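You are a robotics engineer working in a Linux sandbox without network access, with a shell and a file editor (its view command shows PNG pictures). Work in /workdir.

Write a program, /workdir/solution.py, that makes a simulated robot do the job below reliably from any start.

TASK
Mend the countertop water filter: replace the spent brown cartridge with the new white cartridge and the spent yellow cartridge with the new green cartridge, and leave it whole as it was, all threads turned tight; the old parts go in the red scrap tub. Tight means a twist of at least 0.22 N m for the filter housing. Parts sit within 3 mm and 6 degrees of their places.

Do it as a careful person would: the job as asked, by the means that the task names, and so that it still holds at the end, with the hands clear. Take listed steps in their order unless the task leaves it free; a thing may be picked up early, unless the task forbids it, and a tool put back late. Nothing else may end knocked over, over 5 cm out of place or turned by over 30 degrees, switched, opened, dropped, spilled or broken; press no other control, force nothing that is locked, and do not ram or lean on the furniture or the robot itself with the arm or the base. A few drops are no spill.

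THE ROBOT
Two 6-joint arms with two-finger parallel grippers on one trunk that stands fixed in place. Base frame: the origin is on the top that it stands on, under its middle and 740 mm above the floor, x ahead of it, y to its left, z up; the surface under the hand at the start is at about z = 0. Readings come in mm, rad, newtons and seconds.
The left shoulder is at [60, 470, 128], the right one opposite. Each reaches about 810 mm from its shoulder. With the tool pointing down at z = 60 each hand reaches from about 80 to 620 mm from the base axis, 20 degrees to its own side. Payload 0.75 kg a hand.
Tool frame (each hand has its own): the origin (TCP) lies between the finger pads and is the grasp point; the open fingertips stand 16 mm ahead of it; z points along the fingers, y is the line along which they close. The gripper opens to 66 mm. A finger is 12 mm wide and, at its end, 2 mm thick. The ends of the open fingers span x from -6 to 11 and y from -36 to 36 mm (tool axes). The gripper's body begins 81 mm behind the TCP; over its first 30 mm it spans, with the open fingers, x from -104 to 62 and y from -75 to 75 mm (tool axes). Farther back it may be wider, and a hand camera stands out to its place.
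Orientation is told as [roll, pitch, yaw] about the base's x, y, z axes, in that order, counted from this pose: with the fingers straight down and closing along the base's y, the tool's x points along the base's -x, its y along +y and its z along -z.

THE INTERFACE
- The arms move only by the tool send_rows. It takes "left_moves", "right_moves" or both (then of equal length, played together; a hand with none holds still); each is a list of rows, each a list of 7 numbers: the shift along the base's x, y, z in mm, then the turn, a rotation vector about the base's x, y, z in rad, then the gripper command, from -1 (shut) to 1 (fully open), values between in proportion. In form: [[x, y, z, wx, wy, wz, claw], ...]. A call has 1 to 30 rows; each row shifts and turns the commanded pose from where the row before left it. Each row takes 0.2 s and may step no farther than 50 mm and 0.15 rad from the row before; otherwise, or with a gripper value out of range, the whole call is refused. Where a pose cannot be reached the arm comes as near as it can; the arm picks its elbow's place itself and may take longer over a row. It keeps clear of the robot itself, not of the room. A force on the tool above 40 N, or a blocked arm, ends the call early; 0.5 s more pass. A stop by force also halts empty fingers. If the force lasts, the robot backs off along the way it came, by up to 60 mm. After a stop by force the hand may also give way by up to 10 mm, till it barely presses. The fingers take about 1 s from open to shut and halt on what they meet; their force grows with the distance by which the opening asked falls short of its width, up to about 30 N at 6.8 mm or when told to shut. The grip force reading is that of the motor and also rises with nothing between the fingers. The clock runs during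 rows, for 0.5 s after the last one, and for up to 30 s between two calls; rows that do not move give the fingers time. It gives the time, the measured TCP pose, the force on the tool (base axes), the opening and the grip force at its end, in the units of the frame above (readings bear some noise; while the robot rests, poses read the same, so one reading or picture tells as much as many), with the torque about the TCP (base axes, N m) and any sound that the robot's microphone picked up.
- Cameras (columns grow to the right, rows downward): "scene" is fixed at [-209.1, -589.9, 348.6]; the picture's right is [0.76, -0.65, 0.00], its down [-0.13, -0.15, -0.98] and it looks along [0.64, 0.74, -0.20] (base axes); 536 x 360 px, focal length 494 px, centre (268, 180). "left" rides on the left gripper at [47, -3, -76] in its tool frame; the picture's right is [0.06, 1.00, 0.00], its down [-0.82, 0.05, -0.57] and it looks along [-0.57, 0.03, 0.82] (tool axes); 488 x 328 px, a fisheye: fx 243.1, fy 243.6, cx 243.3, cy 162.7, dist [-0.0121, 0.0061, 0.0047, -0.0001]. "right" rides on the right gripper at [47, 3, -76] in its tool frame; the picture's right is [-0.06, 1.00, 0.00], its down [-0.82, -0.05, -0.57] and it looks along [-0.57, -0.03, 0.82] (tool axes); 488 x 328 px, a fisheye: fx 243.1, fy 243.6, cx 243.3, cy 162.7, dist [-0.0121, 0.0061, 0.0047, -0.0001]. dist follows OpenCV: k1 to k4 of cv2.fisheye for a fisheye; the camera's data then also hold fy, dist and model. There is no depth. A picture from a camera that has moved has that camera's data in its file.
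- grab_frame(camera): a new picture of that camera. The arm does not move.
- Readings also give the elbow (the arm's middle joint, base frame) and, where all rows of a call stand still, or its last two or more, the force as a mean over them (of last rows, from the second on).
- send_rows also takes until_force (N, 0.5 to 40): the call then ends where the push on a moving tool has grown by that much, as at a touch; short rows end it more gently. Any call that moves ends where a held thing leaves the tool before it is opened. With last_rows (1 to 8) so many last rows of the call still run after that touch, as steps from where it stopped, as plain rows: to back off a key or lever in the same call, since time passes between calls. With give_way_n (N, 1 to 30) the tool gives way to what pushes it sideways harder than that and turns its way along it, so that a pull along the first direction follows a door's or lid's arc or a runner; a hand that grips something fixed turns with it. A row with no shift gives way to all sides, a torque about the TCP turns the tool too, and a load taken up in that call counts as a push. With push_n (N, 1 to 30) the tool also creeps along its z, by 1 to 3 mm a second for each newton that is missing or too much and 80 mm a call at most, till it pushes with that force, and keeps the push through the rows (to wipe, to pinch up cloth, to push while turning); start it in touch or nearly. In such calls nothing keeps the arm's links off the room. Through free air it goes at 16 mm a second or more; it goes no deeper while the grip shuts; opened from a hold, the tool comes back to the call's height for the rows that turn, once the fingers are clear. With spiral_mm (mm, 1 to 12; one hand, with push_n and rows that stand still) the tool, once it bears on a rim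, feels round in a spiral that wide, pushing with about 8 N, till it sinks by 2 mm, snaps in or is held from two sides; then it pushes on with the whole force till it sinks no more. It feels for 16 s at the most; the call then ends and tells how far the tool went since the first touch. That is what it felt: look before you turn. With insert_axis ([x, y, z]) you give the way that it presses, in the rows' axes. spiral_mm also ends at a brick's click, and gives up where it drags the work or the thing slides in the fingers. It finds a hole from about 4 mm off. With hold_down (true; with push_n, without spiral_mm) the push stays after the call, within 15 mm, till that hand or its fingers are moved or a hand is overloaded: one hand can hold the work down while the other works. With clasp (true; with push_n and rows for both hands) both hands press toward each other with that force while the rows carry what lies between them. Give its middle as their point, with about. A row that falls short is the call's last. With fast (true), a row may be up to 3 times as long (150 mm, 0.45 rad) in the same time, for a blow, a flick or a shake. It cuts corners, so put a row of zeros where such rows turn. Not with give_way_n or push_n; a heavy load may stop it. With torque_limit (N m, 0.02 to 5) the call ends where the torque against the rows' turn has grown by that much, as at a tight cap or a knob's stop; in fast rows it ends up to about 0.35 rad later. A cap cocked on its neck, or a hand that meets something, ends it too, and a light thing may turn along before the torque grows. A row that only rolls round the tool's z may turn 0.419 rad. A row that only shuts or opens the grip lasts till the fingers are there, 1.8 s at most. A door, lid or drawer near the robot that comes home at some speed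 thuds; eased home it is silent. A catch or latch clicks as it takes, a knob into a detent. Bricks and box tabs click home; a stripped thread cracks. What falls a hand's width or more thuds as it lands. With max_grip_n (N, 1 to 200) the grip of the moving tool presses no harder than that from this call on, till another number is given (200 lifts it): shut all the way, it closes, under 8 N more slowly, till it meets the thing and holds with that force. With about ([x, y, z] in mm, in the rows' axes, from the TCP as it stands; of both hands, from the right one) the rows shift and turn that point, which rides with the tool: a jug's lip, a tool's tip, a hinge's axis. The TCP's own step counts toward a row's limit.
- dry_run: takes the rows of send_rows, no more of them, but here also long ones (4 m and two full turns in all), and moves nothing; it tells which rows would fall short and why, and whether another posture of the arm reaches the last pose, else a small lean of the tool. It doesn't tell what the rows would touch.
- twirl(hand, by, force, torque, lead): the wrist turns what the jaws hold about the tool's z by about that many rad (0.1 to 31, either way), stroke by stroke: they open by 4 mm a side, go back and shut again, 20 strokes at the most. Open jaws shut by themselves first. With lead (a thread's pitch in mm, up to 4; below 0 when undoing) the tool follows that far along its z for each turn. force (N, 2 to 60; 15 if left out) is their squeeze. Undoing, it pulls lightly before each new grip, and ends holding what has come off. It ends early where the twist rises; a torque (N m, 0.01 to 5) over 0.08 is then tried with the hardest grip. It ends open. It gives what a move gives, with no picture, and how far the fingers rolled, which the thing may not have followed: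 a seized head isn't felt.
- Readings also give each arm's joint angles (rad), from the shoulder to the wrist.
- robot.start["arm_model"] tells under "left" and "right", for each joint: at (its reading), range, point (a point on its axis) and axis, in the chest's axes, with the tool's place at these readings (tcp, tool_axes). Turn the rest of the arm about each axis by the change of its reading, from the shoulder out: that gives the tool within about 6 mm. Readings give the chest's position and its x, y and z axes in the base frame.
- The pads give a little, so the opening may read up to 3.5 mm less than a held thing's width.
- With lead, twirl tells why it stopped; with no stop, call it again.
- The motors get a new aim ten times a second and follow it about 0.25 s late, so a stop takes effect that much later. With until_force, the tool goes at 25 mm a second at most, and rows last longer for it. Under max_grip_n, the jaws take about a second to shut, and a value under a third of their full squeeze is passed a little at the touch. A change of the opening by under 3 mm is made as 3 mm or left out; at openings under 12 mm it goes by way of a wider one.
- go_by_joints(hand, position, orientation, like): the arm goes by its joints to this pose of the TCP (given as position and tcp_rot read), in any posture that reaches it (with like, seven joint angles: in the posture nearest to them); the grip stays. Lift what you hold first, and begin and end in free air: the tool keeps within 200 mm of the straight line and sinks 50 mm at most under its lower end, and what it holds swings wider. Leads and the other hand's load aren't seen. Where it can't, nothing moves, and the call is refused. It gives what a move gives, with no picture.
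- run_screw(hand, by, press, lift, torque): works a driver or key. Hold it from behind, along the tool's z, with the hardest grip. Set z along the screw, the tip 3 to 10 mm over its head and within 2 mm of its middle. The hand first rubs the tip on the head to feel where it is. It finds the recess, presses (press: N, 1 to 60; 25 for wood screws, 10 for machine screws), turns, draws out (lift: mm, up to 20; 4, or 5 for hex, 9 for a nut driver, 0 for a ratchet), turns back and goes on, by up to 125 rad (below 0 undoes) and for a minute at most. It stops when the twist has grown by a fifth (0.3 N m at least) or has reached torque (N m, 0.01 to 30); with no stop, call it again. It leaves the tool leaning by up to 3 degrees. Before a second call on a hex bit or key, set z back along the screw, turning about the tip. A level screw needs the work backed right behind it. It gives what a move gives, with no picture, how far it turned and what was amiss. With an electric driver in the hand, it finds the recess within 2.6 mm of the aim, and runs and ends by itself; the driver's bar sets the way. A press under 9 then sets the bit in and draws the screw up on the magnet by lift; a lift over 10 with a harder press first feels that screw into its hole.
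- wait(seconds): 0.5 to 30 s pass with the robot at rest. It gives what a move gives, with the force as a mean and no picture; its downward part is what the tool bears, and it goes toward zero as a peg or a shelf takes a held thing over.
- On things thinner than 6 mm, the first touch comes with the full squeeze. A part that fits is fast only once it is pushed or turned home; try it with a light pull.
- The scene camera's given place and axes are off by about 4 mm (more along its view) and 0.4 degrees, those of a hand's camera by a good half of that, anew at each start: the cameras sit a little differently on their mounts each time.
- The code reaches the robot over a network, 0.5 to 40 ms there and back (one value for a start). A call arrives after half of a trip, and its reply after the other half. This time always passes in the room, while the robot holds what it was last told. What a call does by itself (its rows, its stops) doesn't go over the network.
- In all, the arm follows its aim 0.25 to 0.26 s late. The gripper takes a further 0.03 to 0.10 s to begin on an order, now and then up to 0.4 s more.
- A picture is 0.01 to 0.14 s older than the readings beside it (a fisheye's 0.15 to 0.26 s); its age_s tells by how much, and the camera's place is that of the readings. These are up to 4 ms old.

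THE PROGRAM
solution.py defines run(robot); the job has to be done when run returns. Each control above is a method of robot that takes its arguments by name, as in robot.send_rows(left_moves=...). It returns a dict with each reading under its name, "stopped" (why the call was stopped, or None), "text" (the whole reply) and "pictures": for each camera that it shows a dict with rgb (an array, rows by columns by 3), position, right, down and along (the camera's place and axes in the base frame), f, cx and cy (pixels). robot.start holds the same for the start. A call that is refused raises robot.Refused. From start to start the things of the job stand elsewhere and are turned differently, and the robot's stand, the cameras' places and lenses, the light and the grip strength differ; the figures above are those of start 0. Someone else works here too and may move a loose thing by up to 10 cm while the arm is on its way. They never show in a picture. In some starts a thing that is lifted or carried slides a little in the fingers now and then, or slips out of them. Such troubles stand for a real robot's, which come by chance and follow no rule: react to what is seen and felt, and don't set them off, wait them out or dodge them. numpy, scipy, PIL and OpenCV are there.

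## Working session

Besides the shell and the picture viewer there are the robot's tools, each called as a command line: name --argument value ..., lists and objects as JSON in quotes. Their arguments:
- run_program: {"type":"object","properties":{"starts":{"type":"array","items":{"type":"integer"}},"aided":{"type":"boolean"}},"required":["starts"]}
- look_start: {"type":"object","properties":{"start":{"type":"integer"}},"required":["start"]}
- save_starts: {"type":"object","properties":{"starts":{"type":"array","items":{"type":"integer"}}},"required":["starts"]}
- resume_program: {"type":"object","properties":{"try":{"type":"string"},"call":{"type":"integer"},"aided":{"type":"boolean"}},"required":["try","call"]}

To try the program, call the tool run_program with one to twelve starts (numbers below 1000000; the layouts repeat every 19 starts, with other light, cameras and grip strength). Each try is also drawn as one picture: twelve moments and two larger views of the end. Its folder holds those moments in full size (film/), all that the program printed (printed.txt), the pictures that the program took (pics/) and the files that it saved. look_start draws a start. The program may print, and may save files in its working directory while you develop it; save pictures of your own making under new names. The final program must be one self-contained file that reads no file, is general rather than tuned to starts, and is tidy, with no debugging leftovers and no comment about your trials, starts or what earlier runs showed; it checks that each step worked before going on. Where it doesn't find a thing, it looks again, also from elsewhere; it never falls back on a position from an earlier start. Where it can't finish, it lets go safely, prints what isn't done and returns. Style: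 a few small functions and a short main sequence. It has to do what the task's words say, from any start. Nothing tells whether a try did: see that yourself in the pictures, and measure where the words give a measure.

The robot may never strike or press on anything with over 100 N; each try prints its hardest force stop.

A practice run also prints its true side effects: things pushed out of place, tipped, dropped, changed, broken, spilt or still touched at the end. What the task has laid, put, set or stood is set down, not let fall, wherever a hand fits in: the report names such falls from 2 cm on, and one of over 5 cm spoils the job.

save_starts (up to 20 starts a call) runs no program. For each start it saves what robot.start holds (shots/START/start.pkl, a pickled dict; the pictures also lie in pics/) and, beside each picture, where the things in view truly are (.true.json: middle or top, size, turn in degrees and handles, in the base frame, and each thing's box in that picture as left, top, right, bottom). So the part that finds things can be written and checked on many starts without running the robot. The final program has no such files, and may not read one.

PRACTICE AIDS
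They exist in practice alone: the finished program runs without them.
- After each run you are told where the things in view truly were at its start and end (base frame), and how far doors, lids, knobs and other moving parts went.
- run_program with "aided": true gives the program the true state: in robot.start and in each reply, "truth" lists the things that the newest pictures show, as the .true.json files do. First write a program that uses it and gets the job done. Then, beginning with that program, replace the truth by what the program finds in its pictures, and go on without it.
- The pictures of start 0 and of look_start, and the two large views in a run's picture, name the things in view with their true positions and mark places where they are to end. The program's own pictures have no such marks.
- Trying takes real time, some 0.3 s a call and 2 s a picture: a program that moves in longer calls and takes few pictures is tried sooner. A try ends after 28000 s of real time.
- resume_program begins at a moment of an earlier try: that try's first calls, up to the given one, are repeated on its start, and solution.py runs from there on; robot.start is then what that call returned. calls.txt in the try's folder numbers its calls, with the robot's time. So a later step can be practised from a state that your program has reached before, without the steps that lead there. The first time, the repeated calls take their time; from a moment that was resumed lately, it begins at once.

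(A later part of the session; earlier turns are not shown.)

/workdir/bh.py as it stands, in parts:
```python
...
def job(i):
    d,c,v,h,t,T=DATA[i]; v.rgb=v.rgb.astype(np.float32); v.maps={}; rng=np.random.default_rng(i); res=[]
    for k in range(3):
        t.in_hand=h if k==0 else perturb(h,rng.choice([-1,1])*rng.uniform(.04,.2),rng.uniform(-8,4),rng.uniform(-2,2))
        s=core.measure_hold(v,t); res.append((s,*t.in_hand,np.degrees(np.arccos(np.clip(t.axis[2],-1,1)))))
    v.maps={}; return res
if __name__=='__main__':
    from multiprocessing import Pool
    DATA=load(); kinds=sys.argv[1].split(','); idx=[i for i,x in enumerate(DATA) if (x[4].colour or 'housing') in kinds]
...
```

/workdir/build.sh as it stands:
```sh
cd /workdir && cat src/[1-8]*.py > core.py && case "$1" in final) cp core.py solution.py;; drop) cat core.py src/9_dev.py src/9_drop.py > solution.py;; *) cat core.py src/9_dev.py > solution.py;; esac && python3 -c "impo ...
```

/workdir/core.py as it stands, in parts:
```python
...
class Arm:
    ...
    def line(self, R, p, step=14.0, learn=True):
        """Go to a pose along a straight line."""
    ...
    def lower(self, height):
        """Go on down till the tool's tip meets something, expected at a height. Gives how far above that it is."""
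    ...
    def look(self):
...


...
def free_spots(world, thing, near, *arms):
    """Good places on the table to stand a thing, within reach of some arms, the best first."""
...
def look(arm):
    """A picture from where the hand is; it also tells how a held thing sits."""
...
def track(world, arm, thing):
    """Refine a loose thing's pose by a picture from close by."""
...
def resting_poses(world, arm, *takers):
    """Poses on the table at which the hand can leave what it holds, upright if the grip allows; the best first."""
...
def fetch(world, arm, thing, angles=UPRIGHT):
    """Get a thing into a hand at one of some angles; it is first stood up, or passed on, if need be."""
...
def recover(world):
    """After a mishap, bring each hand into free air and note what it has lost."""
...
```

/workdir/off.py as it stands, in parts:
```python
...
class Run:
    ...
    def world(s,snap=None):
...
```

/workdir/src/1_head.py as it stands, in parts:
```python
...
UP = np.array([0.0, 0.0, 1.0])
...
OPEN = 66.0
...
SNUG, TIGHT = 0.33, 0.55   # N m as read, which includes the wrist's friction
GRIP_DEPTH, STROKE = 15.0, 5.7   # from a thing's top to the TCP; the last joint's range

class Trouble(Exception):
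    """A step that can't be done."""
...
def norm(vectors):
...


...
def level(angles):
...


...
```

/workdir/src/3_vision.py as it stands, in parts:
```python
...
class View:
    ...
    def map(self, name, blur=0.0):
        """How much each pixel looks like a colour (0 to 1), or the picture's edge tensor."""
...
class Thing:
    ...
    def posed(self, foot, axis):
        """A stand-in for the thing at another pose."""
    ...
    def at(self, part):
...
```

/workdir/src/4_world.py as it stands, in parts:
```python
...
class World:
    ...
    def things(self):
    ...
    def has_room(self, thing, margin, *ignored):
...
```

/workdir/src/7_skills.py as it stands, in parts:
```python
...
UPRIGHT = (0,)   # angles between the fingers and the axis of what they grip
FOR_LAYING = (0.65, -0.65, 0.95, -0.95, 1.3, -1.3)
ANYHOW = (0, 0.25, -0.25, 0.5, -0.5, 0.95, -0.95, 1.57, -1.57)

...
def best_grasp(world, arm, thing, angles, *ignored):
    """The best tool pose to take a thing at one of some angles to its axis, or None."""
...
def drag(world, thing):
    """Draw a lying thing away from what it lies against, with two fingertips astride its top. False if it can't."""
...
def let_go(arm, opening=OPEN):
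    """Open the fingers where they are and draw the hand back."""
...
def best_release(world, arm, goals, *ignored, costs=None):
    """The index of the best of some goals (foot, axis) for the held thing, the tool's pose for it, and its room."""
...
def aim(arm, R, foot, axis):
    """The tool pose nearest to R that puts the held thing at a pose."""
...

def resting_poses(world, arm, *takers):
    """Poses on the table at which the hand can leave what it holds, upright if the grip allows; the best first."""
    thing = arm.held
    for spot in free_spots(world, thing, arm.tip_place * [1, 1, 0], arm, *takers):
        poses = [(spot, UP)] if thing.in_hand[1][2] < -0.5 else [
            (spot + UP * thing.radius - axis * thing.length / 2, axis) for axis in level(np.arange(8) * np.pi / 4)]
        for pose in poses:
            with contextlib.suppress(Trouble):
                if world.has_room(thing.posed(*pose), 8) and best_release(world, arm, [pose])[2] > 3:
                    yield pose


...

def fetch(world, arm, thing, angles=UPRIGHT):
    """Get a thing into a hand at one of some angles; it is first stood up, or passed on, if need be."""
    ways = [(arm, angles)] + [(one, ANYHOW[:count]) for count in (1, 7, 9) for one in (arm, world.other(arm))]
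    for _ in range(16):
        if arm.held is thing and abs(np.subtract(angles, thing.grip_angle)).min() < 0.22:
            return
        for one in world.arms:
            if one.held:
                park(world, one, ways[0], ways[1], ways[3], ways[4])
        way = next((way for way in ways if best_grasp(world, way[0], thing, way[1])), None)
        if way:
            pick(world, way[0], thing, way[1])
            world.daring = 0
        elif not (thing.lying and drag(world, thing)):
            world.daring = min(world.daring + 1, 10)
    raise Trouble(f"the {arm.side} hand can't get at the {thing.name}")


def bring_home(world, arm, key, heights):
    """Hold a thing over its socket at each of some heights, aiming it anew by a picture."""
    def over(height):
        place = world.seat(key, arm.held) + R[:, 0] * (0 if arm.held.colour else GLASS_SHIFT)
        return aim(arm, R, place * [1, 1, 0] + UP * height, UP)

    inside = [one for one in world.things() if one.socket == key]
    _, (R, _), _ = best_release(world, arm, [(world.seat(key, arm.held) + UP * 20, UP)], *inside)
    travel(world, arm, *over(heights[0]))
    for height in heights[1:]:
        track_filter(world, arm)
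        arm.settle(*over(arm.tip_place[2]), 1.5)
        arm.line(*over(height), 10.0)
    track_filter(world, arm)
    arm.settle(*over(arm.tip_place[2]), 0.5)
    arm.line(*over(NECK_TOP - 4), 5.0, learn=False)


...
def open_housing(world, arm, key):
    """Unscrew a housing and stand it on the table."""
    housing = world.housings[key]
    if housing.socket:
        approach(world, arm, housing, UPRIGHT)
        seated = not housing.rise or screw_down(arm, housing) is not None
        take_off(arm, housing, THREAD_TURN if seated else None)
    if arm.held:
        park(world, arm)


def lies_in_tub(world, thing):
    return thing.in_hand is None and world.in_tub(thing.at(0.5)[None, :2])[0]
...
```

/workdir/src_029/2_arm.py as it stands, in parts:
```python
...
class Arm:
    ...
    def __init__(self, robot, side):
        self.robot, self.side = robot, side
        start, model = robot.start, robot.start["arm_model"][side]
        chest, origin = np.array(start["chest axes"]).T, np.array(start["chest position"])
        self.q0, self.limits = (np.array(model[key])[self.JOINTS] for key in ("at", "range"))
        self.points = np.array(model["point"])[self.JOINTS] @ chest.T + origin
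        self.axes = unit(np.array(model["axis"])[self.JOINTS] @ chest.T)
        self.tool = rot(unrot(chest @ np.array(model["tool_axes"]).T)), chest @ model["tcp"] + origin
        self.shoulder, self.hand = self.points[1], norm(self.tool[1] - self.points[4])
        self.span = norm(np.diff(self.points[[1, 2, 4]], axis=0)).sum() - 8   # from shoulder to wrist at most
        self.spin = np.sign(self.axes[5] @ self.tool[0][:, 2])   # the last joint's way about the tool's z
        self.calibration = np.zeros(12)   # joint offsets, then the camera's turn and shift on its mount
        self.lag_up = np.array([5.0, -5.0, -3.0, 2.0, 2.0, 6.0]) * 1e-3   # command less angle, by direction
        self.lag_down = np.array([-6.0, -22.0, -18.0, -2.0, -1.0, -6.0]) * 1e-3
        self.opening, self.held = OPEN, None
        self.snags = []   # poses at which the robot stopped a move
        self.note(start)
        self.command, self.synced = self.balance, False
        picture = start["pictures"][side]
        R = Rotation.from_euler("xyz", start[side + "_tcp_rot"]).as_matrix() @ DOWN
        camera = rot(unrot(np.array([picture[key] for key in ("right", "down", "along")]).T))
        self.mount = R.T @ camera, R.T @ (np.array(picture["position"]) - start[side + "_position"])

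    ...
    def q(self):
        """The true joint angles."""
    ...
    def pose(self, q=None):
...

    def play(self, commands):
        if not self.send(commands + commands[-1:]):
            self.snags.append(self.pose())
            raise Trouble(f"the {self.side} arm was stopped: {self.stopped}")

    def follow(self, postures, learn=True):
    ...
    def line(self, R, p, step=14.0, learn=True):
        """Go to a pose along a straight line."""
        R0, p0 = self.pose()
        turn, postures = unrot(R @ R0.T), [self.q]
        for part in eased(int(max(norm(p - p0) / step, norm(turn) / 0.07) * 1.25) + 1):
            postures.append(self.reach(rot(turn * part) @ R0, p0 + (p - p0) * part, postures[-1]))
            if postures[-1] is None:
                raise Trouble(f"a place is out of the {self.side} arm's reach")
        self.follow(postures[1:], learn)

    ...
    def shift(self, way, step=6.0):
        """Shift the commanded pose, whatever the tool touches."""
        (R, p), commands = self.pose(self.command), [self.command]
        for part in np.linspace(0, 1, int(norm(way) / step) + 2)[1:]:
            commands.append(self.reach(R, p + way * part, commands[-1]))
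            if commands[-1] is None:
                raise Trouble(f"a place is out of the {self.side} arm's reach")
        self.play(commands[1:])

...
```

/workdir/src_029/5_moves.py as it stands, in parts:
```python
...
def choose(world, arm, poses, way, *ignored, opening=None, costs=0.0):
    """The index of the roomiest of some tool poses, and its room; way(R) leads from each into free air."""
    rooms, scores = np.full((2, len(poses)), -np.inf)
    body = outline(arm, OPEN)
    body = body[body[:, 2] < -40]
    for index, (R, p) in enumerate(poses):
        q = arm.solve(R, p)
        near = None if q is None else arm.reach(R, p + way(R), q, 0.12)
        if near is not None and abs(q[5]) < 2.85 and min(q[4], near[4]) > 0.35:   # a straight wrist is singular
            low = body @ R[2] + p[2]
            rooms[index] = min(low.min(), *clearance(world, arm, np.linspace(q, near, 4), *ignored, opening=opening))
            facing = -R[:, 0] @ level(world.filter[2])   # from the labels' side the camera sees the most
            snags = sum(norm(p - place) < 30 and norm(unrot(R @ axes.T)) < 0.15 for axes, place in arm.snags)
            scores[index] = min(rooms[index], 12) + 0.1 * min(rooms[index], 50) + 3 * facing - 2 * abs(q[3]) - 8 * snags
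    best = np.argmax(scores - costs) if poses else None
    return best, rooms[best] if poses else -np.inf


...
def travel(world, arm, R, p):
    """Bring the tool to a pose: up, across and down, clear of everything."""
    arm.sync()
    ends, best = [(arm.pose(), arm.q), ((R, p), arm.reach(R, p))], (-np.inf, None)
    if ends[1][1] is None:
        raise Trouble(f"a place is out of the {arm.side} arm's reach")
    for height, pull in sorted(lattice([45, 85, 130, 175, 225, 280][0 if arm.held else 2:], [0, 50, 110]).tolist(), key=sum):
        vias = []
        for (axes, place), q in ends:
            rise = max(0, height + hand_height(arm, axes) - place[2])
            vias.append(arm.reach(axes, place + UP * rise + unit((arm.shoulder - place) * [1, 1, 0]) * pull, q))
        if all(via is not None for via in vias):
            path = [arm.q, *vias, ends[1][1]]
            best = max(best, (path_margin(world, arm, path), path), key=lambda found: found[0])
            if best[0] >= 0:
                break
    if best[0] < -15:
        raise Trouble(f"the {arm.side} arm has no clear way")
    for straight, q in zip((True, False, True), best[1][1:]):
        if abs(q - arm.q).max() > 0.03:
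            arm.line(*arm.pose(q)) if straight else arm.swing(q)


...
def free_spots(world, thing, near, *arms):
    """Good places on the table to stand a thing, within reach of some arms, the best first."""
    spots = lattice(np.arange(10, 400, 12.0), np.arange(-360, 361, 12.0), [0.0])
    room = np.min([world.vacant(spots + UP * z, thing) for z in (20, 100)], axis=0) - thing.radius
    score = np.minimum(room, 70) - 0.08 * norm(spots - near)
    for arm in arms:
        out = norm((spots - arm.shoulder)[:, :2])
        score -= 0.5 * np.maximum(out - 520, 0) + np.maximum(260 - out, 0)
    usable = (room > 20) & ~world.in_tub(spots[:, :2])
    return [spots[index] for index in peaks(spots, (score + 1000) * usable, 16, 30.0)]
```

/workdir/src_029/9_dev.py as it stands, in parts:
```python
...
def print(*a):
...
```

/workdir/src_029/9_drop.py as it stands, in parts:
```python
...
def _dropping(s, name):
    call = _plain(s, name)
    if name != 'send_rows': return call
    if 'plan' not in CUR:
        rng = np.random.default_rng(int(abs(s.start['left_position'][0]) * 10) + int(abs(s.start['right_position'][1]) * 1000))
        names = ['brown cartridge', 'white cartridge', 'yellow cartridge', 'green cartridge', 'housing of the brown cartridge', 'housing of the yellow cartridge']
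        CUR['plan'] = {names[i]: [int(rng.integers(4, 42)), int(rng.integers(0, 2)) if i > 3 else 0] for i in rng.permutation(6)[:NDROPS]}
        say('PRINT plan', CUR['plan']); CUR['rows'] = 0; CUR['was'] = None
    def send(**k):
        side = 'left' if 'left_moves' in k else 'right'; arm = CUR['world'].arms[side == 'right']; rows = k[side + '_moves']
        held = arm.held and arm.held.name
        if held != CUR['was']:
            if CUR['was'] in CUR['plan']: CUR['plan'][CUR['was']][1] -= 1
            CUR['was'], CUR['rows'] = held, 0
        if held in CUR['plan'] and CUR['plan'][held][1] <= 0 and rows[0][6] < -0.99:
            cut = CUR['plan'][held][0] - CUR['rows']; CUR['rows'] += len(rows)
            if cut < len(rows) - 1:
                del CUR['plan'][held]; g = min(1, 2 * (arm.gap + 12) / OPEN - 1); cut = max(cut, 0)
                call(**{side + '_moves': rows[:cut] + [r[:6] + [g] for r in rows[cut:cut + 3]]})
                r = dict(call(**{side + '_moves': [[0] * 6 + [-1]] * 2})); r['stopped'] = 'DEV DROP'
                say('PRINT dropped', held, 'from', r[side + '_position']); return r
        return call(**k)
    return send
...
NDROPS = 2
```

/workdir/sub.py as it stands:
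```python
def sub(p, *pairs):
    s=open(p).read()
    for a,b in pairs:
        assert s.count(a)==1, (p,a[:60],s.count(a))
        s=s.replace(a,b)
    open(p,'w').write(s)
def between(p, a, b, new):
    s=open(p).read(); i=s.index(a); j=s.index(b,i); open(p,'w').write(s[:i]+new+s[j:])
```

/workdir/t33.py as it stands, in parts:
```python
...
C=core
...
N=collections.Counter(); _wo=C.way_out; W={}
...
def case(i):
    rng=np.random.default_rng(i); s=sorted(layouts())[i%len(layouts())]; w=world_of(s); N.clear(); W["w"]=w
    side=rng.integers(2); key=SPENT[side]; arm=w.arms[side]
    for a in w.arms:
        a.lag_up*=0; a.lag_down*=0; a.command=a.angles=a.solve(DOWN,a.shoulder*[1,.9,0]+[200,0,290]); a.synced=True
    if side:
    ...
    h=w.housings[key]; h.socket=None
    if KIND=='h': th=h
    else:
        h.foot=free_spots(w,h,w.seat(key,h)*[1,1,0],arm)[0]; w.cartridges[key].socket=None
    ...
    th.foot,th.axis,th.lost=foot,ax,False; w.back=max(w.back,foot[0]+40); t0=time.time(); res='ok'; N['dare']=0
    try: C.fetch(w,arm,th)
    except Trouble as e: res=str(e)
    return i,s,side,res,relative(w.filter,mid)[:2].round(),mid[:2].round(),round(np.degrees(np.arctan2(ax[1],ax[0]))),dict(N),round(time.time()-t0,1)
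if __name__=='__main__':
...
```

```bash
cd /workdir && python3 - <<'E'
from sub import *
sub('src/2_arm.py',
("""        self.snags = []   # poses at which the robot stopped a move
""","""        self.snags = []   # poses at which a move went wrong
"""),
("""            self.snags.append(self.pose())
            raise Trouble(f"the {self.side} arm was stopped: {self.stopped}")
""","""            raise self.snag(f"was stopped: {self.stopped}", *self.pose())
"""),
("""    def play(self, commands):""","""    def snag(self, reason, R, p):
        \"\"\"Note a pose that later plans should avoid; gives the error to raise.\"\"\"
        self.snags.append((R, p))
        return Trouble(f"the {self.side} arm {reason}")

    def play(self, commands):"""),
("""            if postures[-1] is None:
                raise Trouble(f"a place is out of the {self.side} arm's reach")
""","""            if postures[-1] is None:
                raise self.snag("can't reach a place", R, p)
"""),
("""            if commands[-1] is None:
                raise Trouble(f"a place is out of the {self.side} arm's reach")
""","""            if commands[-1] is None:
                raise self.snag("can't reach a place", R, p)
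"""))
sub('src/5_moves.py',
("""        raise Trouble(f"a place is out of the {arm.side} arm's reach")
""","""        raise arm.snag("can't reach a place", R, p)
"""),
("""        raise Trouble(f"the {arm.side} arm has no clear way")
""","""        raise arm.snag("has no clear way", R, p)
"""),
("""        if near is not None and abs(q[5]) < 2.85 and min(q[4], near[4]) > 0.35:   # a straight wrist is singular
""","""        if near is not None and abs(q[5]) < 2.85 and all(WRIST_BEND[0] < one[4] < WRIST_BEND[1] for one in (q, near)):
"""),
("norm(p - place) < 30 and","norm(p - place) < 70 and"))
sub('src/1_head.py',("""GRIP_DEPTH, STROKE""","""WRIST_BEND = 0.35, 2.03   # clear of the singular straight wrist and of the joint's stop
GRIP_DEPTH, STROKE"""))
sub('t33.py',("""    try: C.fetch(w,arm,th)
    except Trouble as e: res=str(e)
""","""    for k in range(3):
        try:
            if k: C.recover(w); N['retry']+=1
            C.fetch(w,arm,th); res='ok'; break
        except Trouble as e: res=str(e)
"""),("'max t'","'retries',sum(o[7].get('retry',0) for o in out),'dared',sum(o[7]['dare']>0 for o in out),'max t'"))
E
sh build.sh && python3 t25.py | cut -c1-150 && python3 t33.py h 0 11 59 60 89 101 119 && time python3 t33.py c 120
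```

```text
1602 core.py
0 tub [418. 274.] 72 | 5 0.65 room 12 at [-0. 18.] h 180 | 5 0.65 room 12 at [ -0. -18.] h 180 1.0s
1 tub [258. 302.] 48 | 6 0.65 room 12 at [-0. 18.] h 180 | 5 0.65 room 12 at [ -0. -18.] h 180 1.0s
2 tub [266. 238.] 84 | 6 0.65 room 12 at [-0. 18.] h 180 | 5 0.65 room 12 at [ -0. -18.] h 180 1.2s
3 tub [358. 218.] 87 | 6 0.65 room 12 at [ 0. 18.] h 0 | 5 0.65 room 12 at [ -0. -18.] h 180 1.2s
4 tub [330. 234.] -69 | 6 0.65 room 12 at [-0. 18.] h 180 | 6 0.65 room 12 at [ -0. -18.] h 180 1.1s
5 tub [258. 230.] -90 | 6 0.65 room 12 at [  0. -18.] h 0 | 6 0.65 room 12 at [-0. 18.] h 180 1.2s
6 tub [326. 306.] -72 | 6 0.65 room 12 at [-0. 18.] h 180 | 6 0.65 room 12 at [ -0. -18.] h 180 1.3s
7 tub [310. 226.] -90 | 6 0.65 room 12 at [  0. -18.] h 0 | 4 0.95 room 12 at [ 0. 18.] h 0 1.3s
8 tub [278. 318.] -75 | 5 0.65 room 12 at [-0. 18.] h 180 | 4 0.65 room 12 at [  0. -18.] h 0 1.3s
9 tub [346. 214.] 81 | 6 0.65 room 12 at [ 0. 18.] h 0 | 5 0.65 room 12 at [ -0. -18.] h 180 1.2s
10 tub [298. 210.] -84 | 6 0.65 room 12 at [-0. 18.] h 180 | 6 0.65 room 12 at [ -0. -18.] h 180 1.3s
11 tub [326. 206.] -84 | 6 0.65 room 12 at [-0. 18.] h 180 | 6 0.65 room 12 at [ -0. -18.] h 180 1.3s
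12 tub [198. 234.] -75 | 4 0.95 room 12 at [-0. 18.] h 180 | 4 0.95 room 12 at [ -0. -18.] h 180 1.1s
13 tub [274. 198.] 81 | 6 0.65 room 12 at [ 0. 18.] h 0 | 4 0.65 room 10 at [ -0. -18.] h 180 1.2s
14 tub [370. 202.] 72 | 5 0.65 room 12 at [ -0. -18.] h 180 | 5 0.65 room 12 at [-0. 18.] h 180 1.1s
15 tub [306. 194.] 12 | 6 0.65 room 12 at [-0. 18.] h 180 | 6 0.65 room 12 at [ -0. -18.] h 180 1.2s
16 tub [262. 290.] -81 | 5 0.65 room 12 at [  0. -18.] h 0 | 5 0.65 room 12 at [-0. 18.] h 180 1.2s
17 tub [210. 262.] 12 | 4 0.65 room 12 at [-0. 18.] h 180 | 4 0.65 room 12 at [ -0. -18.] h 180 1.2s
0 of 6 fail; picks Counter({3: 4, 2: 2}) drags 0 retries 2 dared 1 max t 13.2
Still running in the background as job /tmp/bash_jobs.1000/35979008617f (pid 9910).
```

```bash
cd /workdir && tail -n +22 /tmp/bash_jobs.1000/35979008617f/stdout; cat /tmp/bash_jobs.1000/35979008617f/stderr
```

```text
2 2 1 the right hand can't get at the green cartridge [-108. -129.] [  94. -200.] 33 {'dare': 0, 'retry': 2} 27.9
17 17 1 the right hand can't get at the green cartridge [-146. -110.] [  53. -178.] 91 {'dare': 2, 'drag': 1, 'pick': 45, 'retry': 2} 127.6
48 12 0 the left hand can't get at the white cartridge [ 98. 108.] [297.  34.] -110 {'dare': 1, 'pick': 47, 'retry': 2} 117.5
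52 16 1 the right arm has no clear way [-239. -109.] [ -31. -127.] 91 {'dare': 0, 'pick': 1, 'retry': 2} 8.1
62 8 0 the left hand can't get at the white cartridge [-151.   51.] [93. 83.] -175 {'dare': 0, 'drag': 1, 'pick': 47, 'retry': 2} 139.7
67 13 1 the right hand can't get at the green cartridge [-140.  -12.] [ 53. -84.] 37 {'dare': 8, 'pick': 40, 'retry': 2} 67.0
70 16 1 the right hand can't get at the green cartridge [-96.  30.] [112.  12.] 113 {'dare': 8, 'drag': 1, 'pick': 39, 'retry': 2} 88.3
88 16 1 the right hand can't get at the green cartridge [-110. -201.] [  99. -219.] -112 {'dare': 5, 'drag': 2, 'pick': 41, 'retry': 2} 90.9
89 17 1 the right hand can't get at the green cartridge [-135.  -93.] [  63. -161.] 107 {'dare': 0, 'pick': 48, 'retry': 2} 116.3
102 12 0 the left hand can't get at the white cartridge [105.  44.] [303. -30.] 53 {'dare': 3, 'pick': 45, 'retry': 2} 106.5
110 2 1 the right hand can't get at the green cartridge [ -61. -234.] [ 143. -304.] -56 {'dare': 0, 'retry': 2} 21.2

real	12m24.098s
user	24m30.773s
sys	0m2.599s
```

```bash
cd /workdir && cat > t35.py <<'E'
import t33,sys
from t33 import *
t33.KIND=sys.argv[1]
_p=C.pick; _k=C.park
class Stop(Exception): pass
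def pick(w,a,t,ang):
    if N['pick']>=4: raise Stop
    _p(w,a,t,ang); print('   pick',a.side,len(ang),'angle %.2f'%t.grip_angle,'dare',w.daring)
def park(w,a,*wi):
    t=a.held; n=len(list(resting_poses(w,a,*(x[0] for x in wi)))); sp=free_spots(w,t,a.tip_place*[1,1,0],a,*(x[0] for x in wi))
    _k(w,a,*wi); print('   park',a.side,t.at(.5).round(),t.axis.round(1),'poses',n,'spots',len(sp),[tuple(map(int,s[:2])) for s in sp[:8]])
C.pick=pick; C.park=park
for i in sys.argv[2:]:
    try: print(case(int(i))[:7])
    except Stop: print('loop',i,'filter',W['w'].filter,[(t.name[:12],t.foot[:2].round()) for t in W['w'].things() if not t.socket])
E
python3 t35.py c 17 62 48 70 2 110
```

```text
   pick right 9 angle 1.57 dare 2
   park right [  94. -108.   16.] [-0.7 -0.7 -0. ] poses 3 spots 16 [(58, -120), (82, -72), (94, -36), (94, 36), (94, 0), (22, -120), (46, -84), (94, -108)]
   pick right 9 angle 1.57 dare 0
   park right [  82. -132.   16.] [-0.7  0.7 -0. ] poses 4 spots 16 [(94, -48), (70, -96), (94, 36), (94, -12), (46, -120), (10, -120), (106, -84), (34, -84)]
   pick right 9 angle 1.57 dare 0
   park right [  58. -120.   16.] [-0.7 -0.7 -0. ] poses 3 spots 16 [(82, -72), (58, -120), (94, -36), (94, 36), (94, 0), (22, -120), (46, -84), (94, -108)]
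   pick right 9 angle 1.57 dare 0
   park right [  70. -108.   16.] [-0.7  0.7 -0. ] poses 1 spots 16 [(82, -72), (94, -36), (70, -108), (94, 36), (94, 0), (34, -120), (46, -84), (10, -96)]
loop 17 filter [198.6 -68.1  -0. ] [('housing of t', array([  10., -216.])), ('brown cartri', array([237., 220.])), ('green cartri', array([ 104., -142.]))]
   pick left 9 angle 1.57 dare 0
   park left [106.  84.  16.] [-1. -0.  0.] poses 8 spots 16 [(118, 48), (118, 12), (106, 84), (118, -24), (94, -48), (82, 60), (70, 96), (46, 120)]
   pick left 9 angle 1.57 dare 0
   park left [106.  84.  16.] [-1. -0.  0.] poses 8 spots 16 [(118, 48), (118, 12), (106, 84), (118, -24), (94, -48), (82, 60), (70, 96), (46, 120)]
   pick left 9 angle 1.57 dare 0
   park left [106.  84.  16.] [-1. -0.  0.] poses 8 spots 16 [(118, 48), (118, 12), (106, 84), (118, -24), (94, -48), (82, 60), (70, 96), (46, 120)]
   pick left 9 angle 1.57 dare 0
   park left [106.  84.  16.] [-1. -0.  0.] poses 8 spots 16 [(118, 48), (118, 12), (106, 84), (118, -24), (94, -48), (82, 60), (70, 96), (46, 120)]
loop 62 filter [243.2  30.4  -0. ] [('housing of t', array([106., 204.])), ('white cartri', array([154.,  84.])), ('green cartri', array([126., 307.]))]
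   pick left 9 angle 1.57 dare 1
   park left [310.  12.  16.] [ 0.  1. -0.] poses 11 spots 16 [(310, 12), (94, -36), (310, 48), (106, 108), (298, 108), (70, -60), (250, 108), (322, 84)]
   pick left 9 angle 1.57 dare 0
   park left [310.  12.  16.] [ 0.  1. -0.] poses 11 spots 16 [(310, 12), (94, -36), (310, 48), (106, 108), (70, -60), (298, 108), (250, 108), (298, -24)]
   pick left 9 angle 1.57 dare 0
   park left [310.  12.  16.] [ 0.  1. -0.] poses 11 spots 16 [(310, 12), (94, -36), (310, 48), (106, 108), (70, -60), (298, 108), (250, 108), (298, -24)]
   pick left 9 angle 1.57 dare 0
   park left [310.  12.  16.] [ 0.  1. -0.] poses 11 spots 16 [(310, 12), (94, -36), (310, 48), (106, 108), (70, -60), (298, 108), (250, 108), (298, -24)]
loop 48 filter [197.4 -72.3  -0. ] [('housing of t', array([ 22., 132.])), ('white cartri', array([310., -36.])), ('green cartri', array([77., 43.]))]
   pick right 9 angle 1.57 dare 8
   park right [ 69. 108.  16.] [ 0.7 -0.7 -0. ] poses 1 spots 16 [(94, -48), (94, 48), (106, -12), (70, -72), (106, -84), (22, -84), (70, 72), (106, -120)]
   pick right 9 angle 1.57 dare 0
   park right [ 69. 108.  16.] [-0.7 -0.7  0. ] poses 3 spots 16 [(94, 48), (94, -48), (106, 12), (70, -72), (106, -84), (22, -84), (70, 72), (310, 0)]
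   pick right 9 angle 1.57 dare 0
   park right [ 69. 108.  16.] [-0.7 -0.7 -0. ] poses 3 spots 16 [(94, 48), (94, -48), (106, 12), (70, -72), (106, -84), (70, 72), (22, -84), (310, 0)]
   pick right 9 angle 1.57 dare 0
   park right [ 69. 108.  16.] [-0.7 -0.7 -0. ] poses 3 spots 16 [(94, 48), (94, -48), (106, 12), (70, -72), (106, -84), (70, 72), (22, -84), (310, 0)]
loop 70 filter [208.2 -17.3   0. ] [('housing of t', array([  46., -144.])), ('brown cartri', array([218., 265.])), ('green cartri', array([103., 142.]))]
(2, 2, np.int64(1), "the right hand can't get at the green cartridge", array([-108., -129.]), array([  94., -200.]), 33)
(110, 2, np.int64(1), "the right hand can't get at the green cartridge", array([ -61., -234.]), array([ 143., -304.]), -56)
```

```bash
cd /workdir && python3 - <<'E'
from sub import *
between('src/7_skills.py','def resting_poses(','def fetch(','''def resting_poses(world, arm, taker=None, angles=()):
    """Poses on the table, the best first, at which an arm can leave its load and a taker can grip it at some angles."""
    thing = arm.held
    for spot in free_spots(world, thing, arm.tip_place * [1, 1, 0], arm, taker or arm):
        poses = [(spot, UP)] if thing.in_hand[1][2] < -0.5 else [
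            (spot + UP * thing.radius - axis * thing.length / 2, axis) for axis in level(np.arange(8) * np.pi / 4)]
        for pose in poses:
            there = thing.posed(*pose)
            with contextlib.suppress(Trouble):
                if (not taker or best_grasp(world, taker, there, angles)) and world.has_room(there, 8):
                    if best_release(world, arm, [pose])[2] > 3:
                        yield pose


def park(world, arm, *wishes):
    """Set the held thing on the table, upright if the grip allows, to suit one of some next grasps (arm, angles)."""
    thing = arm.held
    choices = (list(itertools.islice(resting_poses(world, arm, *wish), 4)) for wish in (*wishes, ()))
    goals = next(filter(None, choices), [])
    index, (R, p), _ = best_release(world, arm, goals)
    foot, axis = goals[index]
    travel(world, arm, R, p + UP * 40)
    look(arm)
    R, p = aim(arm, R, foot, axis)
    arm.line(R, p + UP * 5, 10.0)
    if arm.lower(foot[2]) > 14:
        for other in world.things():
            other.lost |= other is not thing and not other.socket and norm(other.foot - foot) < 160
        raise Trouble(f"the {thing.name} doesn't come to rest on the table")
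    let_go(arm, min(OPEN, 2 * thing.radius + 20))
    track(world, arm, thing)


''')
sub('src/5_moves.py',("(score + 1000) * usable, 16, 30.0)]","(score + 1000) * usable, 90, 30.0)]"),
("np.arange(-360, 361, 12.0)","np.arange(-420, 421, 12.0)"))
sub('src/7_skills.py',("        if arm.held:\n            park(world, arm)\n    for arm","        if arm.held:\n            park(world, arm)\n    for arm"),
("""    if arm.held:
        park(world, arm)


def lies""","""    if arm.held:
        park(world, arm, (arm, UPRIGHT))


def lies"""))
sub('t35.py',("n=len(list(resting_poses(w,a,*(x[0] for x in wi))));","n=0;"))
E
sh build.sh; time python3 t35.py c 17 62 48 70 67 88 89 102 | cut -c1-110
```

```text
1601 core.py
   pick right 9 angle 1.57 dare 2
   park right [ 71. 108.  16.] [ 0.7 -0.7 -0. ] poses 0 spots 78 [(58, -120), (82, -72), (94, -36), (94, 36), 
   pick right 9 angle 1.57 dare 0
   park right [83. 84. 16.] [-0.7  0.7  0. ] poses 0 spots 81 [(94, 48), (94, -36), (94, 12), (82, -72), (58, 
   pick left 7 angle 0.95 dare 0
   park left [ 70. 108.  48.] [0. 0. 1.] poses 0 spots 79 [(94, 48), (94, -36), (94, 12), (82, -72), (70, 72),
   pick right 1 angle -0.00 dare 0
(17, 17, np.int64(1), 'ok', array([-146., -110.]), array([  53., -178.]), 91)
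   pick left 9 angle 1.57 dare 0
   park left [ 94. -96.  16.] [-0.7 -0.7  0. ] poses 0 spots 90 [(118, 48), (118, 12), (106, 84), (118, -24), 
   pick right 7 angle 0.95 dare 0
   park right [118. -36.  48.] [0. 0. 1.] poses 0 spots 90 [(118, -36), (118, 0), (118, 36), (106, 72), (94, -
   pick left 1 angle -0.00 dare 0
(62, 8, np.int64(0), 'ok', array([-151.,   51.]), array([93., 83.]), -175)
   pick left 9 angle 1.57 dare 1
   park left [298. 348.  16.] [-0.  1. -0.] poses 0 spots 76 [(310, 12), (94, -36), (310, 48), (106, 108), (29
   pick left 7 angle 0.95 dare 0
   park left [298. 348.  48.] [0. 0. 1.] poses 0 spots 76 [(94, -36), (310, 12), (310, 48), (106, 108), (298, 
   pick left 1 angle -0.00 dare 0
(48, 12, np.int64(0), 'ok', array([ 98., 108.]), array([297.,  34.]), -110)
   pick right 9 angle 1.57 dare 8
   park right [ 286. -420.   16.] [0. 1. 0.] poses 0 spots 90 [(94, -48), (94, 48), (106, -12), (70, -72), (10
   pick right 7 angle 0.95 dare 0
   park right [ 310. -396.   48.] [0. 0. 1.] poses 0 spots 89 [(94, -48), (94, 48), (106, -12), (70, -72), (10
   pick right 1 angle -0.00 dare 0
(70, 16, np.int64(1), 'ok', array([-96.,  30.]), array([112.,  12.]), 113)
   pick right 9 angle 1.57 dare 8
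   park right [  10. -264.   16.] [-1.  0.  0.] poses 0 spots 90 [(82, -60), (94, -24), (82, 48), (94, 12), (5
   pick right 7 angle 0.95 dare 0
   park right [  10. -216.   48.] [0. 0. 1.] poses 0 spots 90 [(82, -60), (94, -24), (94, 12), (82, 48), (310,
   pick right 1 angle -0.00 dare 0
(67, 13, np.int64(1), 'ok', array([-140.,  -12.]), array([ 53., -84.]), 37)
   pick right 9 angle 1.57 dare 5
   park right [ 286. -420.   16.] [-0.  1. -0.] poses 0 spots 90 [(94, -48), (94, 48), (106, -12), (70, -72), 
   pick right 7 angle 0.95 dare 0
   park right [ 310. -396.   48.] [0. 0. 1.] poses 0 spots 89 [(94, -48), (94, 48), (106, -12), (70, -72), (10
   pick right 1 angle -0.00 dare 0
(88, 16, np.int64(1), 'ok', array([-110., -201.]), array([  99., -219.]), -112)
   pick right 9 angle 1.57 dare 0
   park right [ 70. 108.  16.] [ 0.7 -0.7 -0. ] poses 0 spots 78 [(58, -120), (82, -72), (94, -36), (94, 36), 
   pick right 9 angle 1.57 dare 0
   park right [83. 84. 16.] [-0.7  0.7  0. ] poses 0 spots 81 [(94, 48), (94, -36), (94, 12), (82, -72), (58, 
   pick left 7 angle 0.95 dare 0
   park left [ 70. 108.  48.] [0. 0. 1.] poses 0 spots 79 [(94, 48), (94, -36), (94, 12), (82, -72), (70, 72),
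   pick right 1 angle -0.00 dare 0
(89, 17, np.int64(1), 'ok', array([-135.,  -93.]), array([  63., -161.]), 107)
   pick left 9 angle 1.57 dare 3
   park left [ 10. 252.  16.] [-1. -0. -0.] poses 0 spots 68 [(94, -36), (298, 12), (70, -60), (106, 108), (29
   pick left 7 angle 0.95 dare 0
   park left [ 10. 216.  48.] [0. 0. 1.] poses 0 spots 65 [(94, -24), (106, 108), (82, -60), (298, 12), (106, 
   pick left 1 angle -0.00 dare 0
(102, 12, np.int64(0), 'ok', array([105.,  44.]), array([303., -30.]), 53)
real	3m38.716s
user	3m38.628s
sys	0m0.238s
```

```bash
cd /workdir && python3 - <<'E'
from sub import *
between('src/7_skills.py','def fetch(','def bring_home(','''def take_somehow(world, thing, ways):
    """Pick a thing up in the first possible of some ways (arm, angles), or else drag it into the open."""
    try:
        while world.daring <= 10:
            for arm, angles in ways:
                if best_grasp(world, arm, thing, angles):
                    return pick(world, arm, thing, angles)
            if thing.lying and drag(world, thing):
                return None
            world.daring += 1
        raise Trouble(f"no hand can get at the {thing.name}")
    finally:
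        world.daring = 0


def fetch(world, arm, thing, angles=UPRIGHT):
    """Get a thing into a hand at one of some angles; it is first stood up, or passed on, if need be."""
    ways = [(arm, angles)] + [(one, some) for some in (UPRIGHT, ASLANT, ANYHOW) for one in (arm, world.other(arm))]
    for _ in range(6):
        if arm.held is thing and abs(np.subtract(angles, thing.grip_angle)).min() < 0.22:
            return
        for one in world.arms:
            if one.held:
                park(world, one, *ways[:2], *ways[3:5])
        take_somehow(world, thing, ways)
    raise Trouble(f"the {arm.side} hand can't get at the {thing.name}")


''')
sub('src/7_skills.py',("*wish), 4))","*wish), 6))"),
("ANYHOW = (0, 0.25, -0.25, 0.5, -0.5, 0.95, -0.95, 1.57, -1.57)","ASLANT = (0.25, -0.25, 0.5, -0.5, 0.95, -0.95)\nANYHOW = (*ASLANT, 1.57, -1.57)"))
sub('src/9_drop.py',("for i in rng.permutation(6)[:NDROPS]}","for i in (4 + rng.integers(2), rng.integers(6))}"),("rng.integers(4, 42)","rng.integers(4, 50)"))
E
sh build.sh drop; python3 -c "import solution"
```

```text
1612 core.py
```

run_program --starts '[41,43,49,50,51,52]' --aided true

```text
start 41: the program ran to its end; ended at 977 s after 560 calls; force stops 0; side effects: none; picture: runs/030_start41/film.png
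truly, at the start (base frame, mm): red seal middle [300.0, 15.0, 40.0], turned -90.0 degrees; white cartridge middle [130.0, 148.0, 48.0], turned -105.0 degrees; red seal middle [300.0, -70.0, 40.0], turned -90.0 degrees; black cartridge middle [300.0, -70.0, 86.0], turned -90.0 degrees; red seal middle [300.0, -155.0, 40.0], turned -90.0 degrees; green cartridge middle [128.0, 22.0, 48.0], turned 106.0 degrees; filter housing middle [300.0, 15.0, 98.0], turned -90.0 degrees; filter housing middle [300.0, -70.0, 98.0], turned -90.0 degrees; filter housing middle [300.0, -155.0, 98.0], turned -90.0 degrees; filter spout middle [300.0, -265.0, 125.0], turned -90.0 degrees; spent brown cartridge middle [300.0, 15.0, 86.0], turned -90.0 degrees; spent yellow cartridge middle [300.0, -155.0, 86.0], turned -90.0 degrees; red scrap tub top [359.0, 218.0, 4.0], turned -93.0 degrees; red scrap tub middle [359.0, 218.0, 20.0], turned -93.0 degrees; filter base middle [300.0, -91.0, 30.0], turned -90.0 degrees; leaflet middle [575.0, 166.0, 133.0], turned -95.0 degrees
truly, at the end (base frame, mm): red seal middle [301.0, 15.0, 40.0], turned -90.0 degrees; white cartridge middle [301.0, 14.0, 86.0], turned -120.0 degrees; red seal middle [301.0, -70.0, 40.0], turned -90.0 degrees; black cartridge middle [301.0, -70.0, 86.0], turned -90.0 degrees; red seal middle [301.0, -155.0, 40.0], turned -90.0 degrees; green cartridge middle [300.0, -156.0, 86.0], turned -83.0 degrees; filter housing middle [301.0, 15.0, 98.0], turned 26.0 degrees; filter housing middle [301.0, -70.0, 98.0], turned -90.0 degrees; filter housing middle [301.0, -155.0, 98.0], turned 102.0 degrees; filter spout middle [300.0, -265.0, 125.0], turned -90.0 degrees; spent brown cartridge middle [342.0, 230.0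, 20.0], turned -8.0 degrees; spent yellow cartridge middle [377.0, 215.0, 20.0], turned -3.0 degrees; red scrap tub middle [359.0, 218.0, 20.0], turned -93.0 degrees; seal board middle [440.0, -240.0, 13.0], turned -90.0 degrees; filter base middle [301.0, -91.0, 30.0], turned -90.0 degrees
Mishap: the right arm was stopped: DEV DROP
Mishap: the right arm was stopped: DEV DROP
The filter is mended.
calls 560 time 977.4 cpu 52

start 43: the program ran to its end; ended at 1071 s after 576 calls; force stops 0; side effects: none; picture: runs/030_start43/film.png
truly, at the start (base frame, mm): red seal middle [300.0, 15.0, 40.0], turned -90.0 degrees; white cartridge middle [161.0, -61.0, 48.0], turned -161.0 degrees; red seal middle [300.0, -70.0, 40.0], turned -90.0 degrees; black cartridge middle [300.0, -70.0, 86.0], turned -90.0 degrees; red seal middle [300.0, -155.0, 40.0], turned -90.0 degrees; green cartridge middle [197.0, -158.0, 48.0], turned -63.0 degrees; filter housing middle [300.0, 15.0, 98.0], turned -90.0 degrees; filter housing middle [300.0, -70.0, 98.0], turned -90.0 degrees; filter housing middle [300.0, -155.0, 98.0], turned -90.0 degrees; filter spout middle [300.0, -265.0, 125.0], turned -90.0 degrees; spent brown cartridge middle [300.0, 15.0, 86.0], turned -90.0 degrees; spent yellow cartridge middle [300.0, -155.0, 86.0], turned -90.0 degrees; red scrap tub top [252.0, 234.0, 4.0], turned -91.0 degrees; filter base middle [300.0, -91.0, 30.0], turned -90.0 degrees; red scrap tub middle [252.0, 234.0, 20.0], turned -91.0 degrees; seal board middle [440.0, -240.0, 13.0], turned -90.0 degrees
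truly, at the end (base frame, mm): red seal middle [300.0, 14.0, 40.0], turned -90.0 degrees; white cartridge middle [300.0, 14.0, 86.0], turned 123.0 degrees; red seal middle [299.0, -71.0, 40.0], turned -90.0 degrees; black cartridge middle [299.0, -72.0, 86.0], turned -91.0 degrees; red seal middle [298.0, -156.0, 40.0], turned -90.0 degrees; green cartridge middle [298.0, -157.0, 86.0], turned -17.0 degrees; filter housing middle [300.0, 14.0, 98.0], turned 43.0 degrees; filter housing middle [299.0, -71.0, 98.0], turned -90.0 degrees; filter housing middle [298.0, -156.0, 98.0], turned -53.0 degrees; filter spout middle [297.0, -266.0, 125.0], turned -90.0 degrees; spent brown cartridge middle [274.0, 231.0, 20.0], turned -4.0 degrees; spent yellow cartridge middle [233.0, 235.0, 20.0], turned -1.0 degrees; red scrap tub top [252.0, 234.0, 4.0], turned -91.0 degrees; red scrap tub middle [252.0, 234.0, 20.0], turned -91.0 degrees; seal board middle [440.0, -240.0, 13.0], turned -90.0 degrees; filter base middle [299.0, -92.0, 30.0], turned -90.0 degrees
Mishap: the left arm was stopped: DEV DROP
Mishap: the right arm was stopped: stopped in row 9 (right hand): the held thing left the tool; the commanded pose is now the measured one
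Mishap: the right arm was stopped: DEV DROP
The filter is mended.
calls 576 time 1071.0 cpu 60

start 49: the program ran to its end; ended at 766 s after 457 calls; force stops 0; side effects: none; picture: runs/030_start49/film.png
truly, at the start (base frame, mm): red seal middle [300.0, 15.0, 40.0], turned -90.0 degrees; white cartridge middle [55.0, 131.0, 48.0], turned 120.0 degrees; red seal middle [300.0, -70.0, 40.0], turned -90.0 degrees; black cartridge middle [300.0, -70.0, 86.0], turned -90.0 degrees; red seal middle [300.0, -155.0, 40.0], turned -90.0 degrees; green cartridge middle [202.0, 193.0, 48.0], turned 34.0 degrees; filter housing middle [300.0, 15.0, 98.0], turned -90.0 degrees; filter housing middle [300.0, -70.0, 98.0], turned -90.0 degrees; filter housing middle [300.0, -155.0, 98.0], turned -90.0 degrees; filter spout middle [300.0, -265.0, 125.0], turned -90.0 degrees; spent brown cartridge middle [300.0, 15.0, 86.0], turned -90.0 degrees; spent yellow cartridge middle [300.0, -155.0, 86.0], turned -90.0 degrees; red scrap tub top [328.0, 207.0, 4.0], turned -84.0 degrees; seal board middle [440.0, -240.0, 13.0], turned -90.0 degrees; red scrap tub middle [328.0, 207.0, 20.0], turned -84.0 degrees; filter base middle [300.0, -91.0, 30.0], turned -90.0 degrees
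truly, at the end (base frame, mm): red seal middle [301.0, 16.0, 40.0], turned -90.0 degrees; white cartridge middle [301.0, 16.0, 86.0], turned 134.0 degrees; red seal middle [301.0, -69.0, 40.0], turned -90.0 degrees; black cartridge middle [301.0, -69.0, 86.0], turned -90.0 degrees; red seal middle [300.0, -154.0, 40.0], turned -90.0 degrees; green cartridge middle [301.0, -154.0, 86.0], turned 50.0 degrees; filter housing middle [301.0, 16.0, 98.0], turned -6.0 degrees; filter housing middle [301.0, -69.0, 98.0], turned -90.0 degrees; filter housing middle [300.0, -154.0, 98.0], turned -23.0 degrees; filter spout middle [300.0, -264.0, 125.0], turned -90.0 degrees; spent brown cartridge middle [347.0, 210.0, 20.0], turned 4.0 degrees; spent yellow cartridge middle [302.0, 208.0, 20.0], turned 7.0 degrees; red scrap tub top [328.0, 206.0, 4.0], turned -84.0 degrees; red scrap tub middle [328.0, 206.0, 20.0], turned -84.0 degrees; seal board middle [440.0, -240.0, 13.0], turned -90.0 degrees; filter base middle [300.0, -90.0, 30.0], turned -90.0 degrees
Mishap: the left arm was stopped: DEV DROP
The filter is mended.
calls 457 time 766.5 cpu 55

start 50: the program ran to its end; ended at 967 s after 550 calls; force stops 0; side effects: none; picture: runs/030_start50/film.png
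truly, at the start (base frame, mm): red seal middle [200.0, 15.0, 40.0], turned -90.0 degrees; white cartridge middle [67.0, 223.0, 48.0], turned -97.0 degrees; red seal middle [200.0, -70.0, 40.0], turned -90.0 degrees; black cartridge middle [200.0, -70.0, 86.0], turned -90.0 degrees; red seal middle [200.0, -155.0, 40.0], turned -90.0 degrees; green cartridge middle [78.0, 43.0, 48.0], turned 63.0 degrees; filter housing middle [200.0, 15.0, 98.0], turned -90.0 degrees; filter housing middle [200.0, -70.0, 98.0], turned -90.0 degrees; filter housing middle [200.0, -155.0, 98.0], turned -90.0 degrees; filter spout middle [200.0, -265.0, 125.0], turned -90.0 degrees; spent brown cartridge middle [200.0, 15.0, 86.0], turned -90.0 degrees; spent yellow cartridge middle [200.0, -155.0, 86.0], turned -90.0 degrees; red scrap tub top [195.0, 235.0, 4.0], turned -75.0 degrees; leaflet middle [495.0, 2.0, 133.0], turned -90.0 degrees; seal board middle [340.0, -240.0, 13.0], turned -90.0 degrees; filter base middle [200.0, -91.0, 30.0], turned -90.0 degrees
truly, at the end (base frame, mm): red seal middle [199.0, 17.0, 40.0], turned -90.0 degrees; white cartridge middle [199.0, 16.0, 86.0], turned -124.0 degrees; red seal middle [199.0, -68.0, 40.0], turned -90.0 degrees; black cartridge middle [199.0, -68.0, 86.0], turned -90.0 degrees; red seal middle [199.0, -153.0, 40.0], turned -90.0 degrees; green cartridge middle [199.0, -154.0, 86.0], turned 78.0 degrees; filter housing middle [199.0, 17.0, 98.0], turned -138.0 degrees; filter housing middle [199.0, -68.0, 98.0], turned -90.0 degrees; filter housing middle [199.0, -153.0, 98.0], turned -165.0 degrees; filter spout middle [200.0, -263.0, 125.0], turned -90.0 degrees; spent brown cartridge middle [248.0, 201.0, 41.0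], turned -123.0 degrees; spent yellow cartridge middle [178.0, 232.0, 21.0], turned -164.0 degrees; red scrap tub top [195.0, 235.0, 4.0], turned -75.0 degrees; red scrap tub middle [195.0, 235.0, 20.0], turned -75.0 degrees; seal board middle [340.0, -240.0, 13.0], turned -90.0 degrees; filter base middle [199.0, -89.0, 30.0], turned -90.0 degrees
Mishap: the left arm was stopped: DEV DROP
Mishap: the brown cartridge has left the left hand
Mishap: the left arm was stopped: DEV DROP
The filter is mended.
calls 550 time 966.9 cpu 59

start 51: the program ran to its end; ended at 1179 s after 697 calls; force stops 1, the hardest at 46 N; side effects: none; picture: runs/030_start51/film.png
truly, at the start (base frame, mm): red seal middle [200.0, 15.0, 40.0], turned -90.0 degrees; white cartridge middle [47.0, -85.0, 48.0], turned -126.0 degrees; red seal middle [200.0, -70.0, 40.0], turned -90.0 degrees; black cartridge middle [200.0, -70.0, 86.0], turned -90.0 degrees; red seal middle [200.0, -155.0, 40.0], turned -90.0 degrees; green cartridge middle [97.0, 135.0, 48.0], turned -121.0 degrees; filter housing middle [200.0, 15.0, 98.0], turned -90.0 degrees; filter housing middle [200.0, -70.0, 98.0], turned -90.0 degrees; filter housing middle [200.0, -155.0, 98.0], turned -90.0 degrees; filter spout middle [200.0, -264.0, 125.0], turned -90.0 degrees; spent brown cartridge middle [200.0, 15.0, 86.0], turned -90.0 degrees; spent yellow cartridge middle [200.0, -155.0, 86.0], turned -90.0 degrees; red scrap tub top [280.0, 198.0, 4.0], turned -101.0 degrees; leaflet middle [517.0, 63.0, 133.0], turned -90.0 degrees; seal board middle [340.0, -240.0, 13.0], turned -90.0 degrees; filter base middle [200.0, -91.0, 30.0], turned -90.0 degrees
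truly, at the end (base frame, mm): red seal middle [200.0, 14.0, 40.0], turned -90.0 degrees; white cartridge middle [200.0, 14.0, 86.0], turned -33.0 degrees; red seal middle [200.0, -71.0, 40.0], turned -90.0 degrees; black cartridge middle [200.0, -71.0, 86.0], turned -90.0 degrees; red seal middle [199.0, -156.0, 40.0], turned -90.0 degrees; green cartridge middle [200.0, -157.0, 86.0], turned -146.0 degrees; filter housing middle [200.0, 14.0, 98.0], turned 33.0 degrees; filter housing middle [200.0, -71.0, 98.0], turned -90.0 degrees; filter housing middle [199.0, -156.0, 98.0], turned -106.0 degrees; filter spout middle [199.0, -266.0, 125.0], turned -90.0 degrees; spent brown cartridge middle [260.0, 207.0, 21.0], turned -11.0 degrees; spent yellow cartridge middle [296.0, 190.0, 20.0], turned 168.0 degrees; red scrap tub top [280.0, 198.0, 4.0], turned -101.0 degrees; seal board middle [340.0, -240.0, 13.0], turned -90.0 degrees; red scrap tub middle [280.0, 198.0, 20.0], turned -101.0 degrees; filter base middle [200.0, -92.0, 30.0], turned -90.0 degrees
Mishap: the left arm was stopped: DEV DROP
Mishap: the right arm was stopped: stopped in row 3 (right hand): the force on the tool passed its limit at 46 N (the readings are from after the stop); the commanded pose is now the measured one
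Mishap: the white cartridge lies another way round
Mishap: the left arm was stopped: DEV DROP
Mishap: the green cartridge doesn't go into its socket
The filter is mended.
calls 697 time 1178.7 cpu 113

start 52: the program ran to its end; ended at 833 s after 461 calls; force stops 0; side effects: none; picture: runs/030_start52/film.png
truly, at the start (base frame, mm): red seal middle [300.0, 15.0, 40.0], turned -90.0 degrees; white cartridge middle [143.0, 331.0, 48.0], turned 129.0 degrees; red seal middle [300.0, -70.0, 40.0], turned -90.0 degrees; black cartridge middle [300.0, -70.0, 86.0], turned -90.0 degrees; red seal middle [300.0, -155.0, 40.0], turned -90.0 degrees; green cartridge middle [142.0, -101.0, 48.0], turned 103.0 degrees; filter housing middle [300.0, 15.0, 98.0], turned -90.0 degrees; filter housing middle [300.0, -70.0, 98.0], turned -90.0 degrees; filter housing middle [300.0, -155.0, 98.0], turned -90.0 degrees; filter spout middle [300.0, -264.0, 125.0], turned -90.0 degrees; spent brown cartridge middle [300.0, 15.0, 86.0], turned -90.0 degrees; spent yellow cartridge middle [300.0, -155.0, 86.0], turned -90.0 degrees; red scrap tub top [370.0, 204.0, 4.0], turned -108.0 degrees; seal board middle [440.0, -240.0, 13.0], turned -90.0 degrees; filter base middle [300.0, -91.0, 30.0], turned -90.0 degrees; red scrap tub middle [370.0, 204.0, 20.0], turned -108.0 degrees
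truly, at the end (base frame, mm): red seal middle [299.0, 15.0, 40.0], turned -90.0 degrees; white cartridge middle [300.0, 14.0, 86.0], turned 159.0 degrees; red seal middle [300.0, -70.0, 40.0], turned -90.0 degrees; black cartridge middle [300.0, -70.0, 86.0], turned -90.0 degrees; red seal middle [300.0, -155.0, 40.0], turned -90.0 degrees; green cartridge middle [300.0, -155.0, 86.0], turned 177.0 degrees; filter housing middle [299.0, 15.0, 98.0], turned -174.0 degrees; filter housing middle [300.0, -70.0, 98.0], turned -90.0 degrees; filter housing middle [300.0, -155.0, 98.0], turned -85.0 degrees; filter spout middle [300.0, -265.0, 125.0], turned -90.0 degrees; spent brown cartridge middle [341.0, 208.0, 21.0], turned -17.0 degrees; spent yellow cartridge middle [392.0, 194.0, 21.0], turned -19.0 degrees; red scrap tub top [371.0, 203.0, 4.0], turned -108.0 degrees; red scrap tub middle [371.0, 203.0, 20.0], turned -108.0 degrees; seal board middle [440.0, -240.0, 13.0], turned -90.0 degrees; filter base middle [300.0, -91.0, 30.0], turned -90.0 degrees
Mishap: the left arm was stopped: DEV DROP
The filter is mended.
calls 461 time 832.7 cpu 38
```

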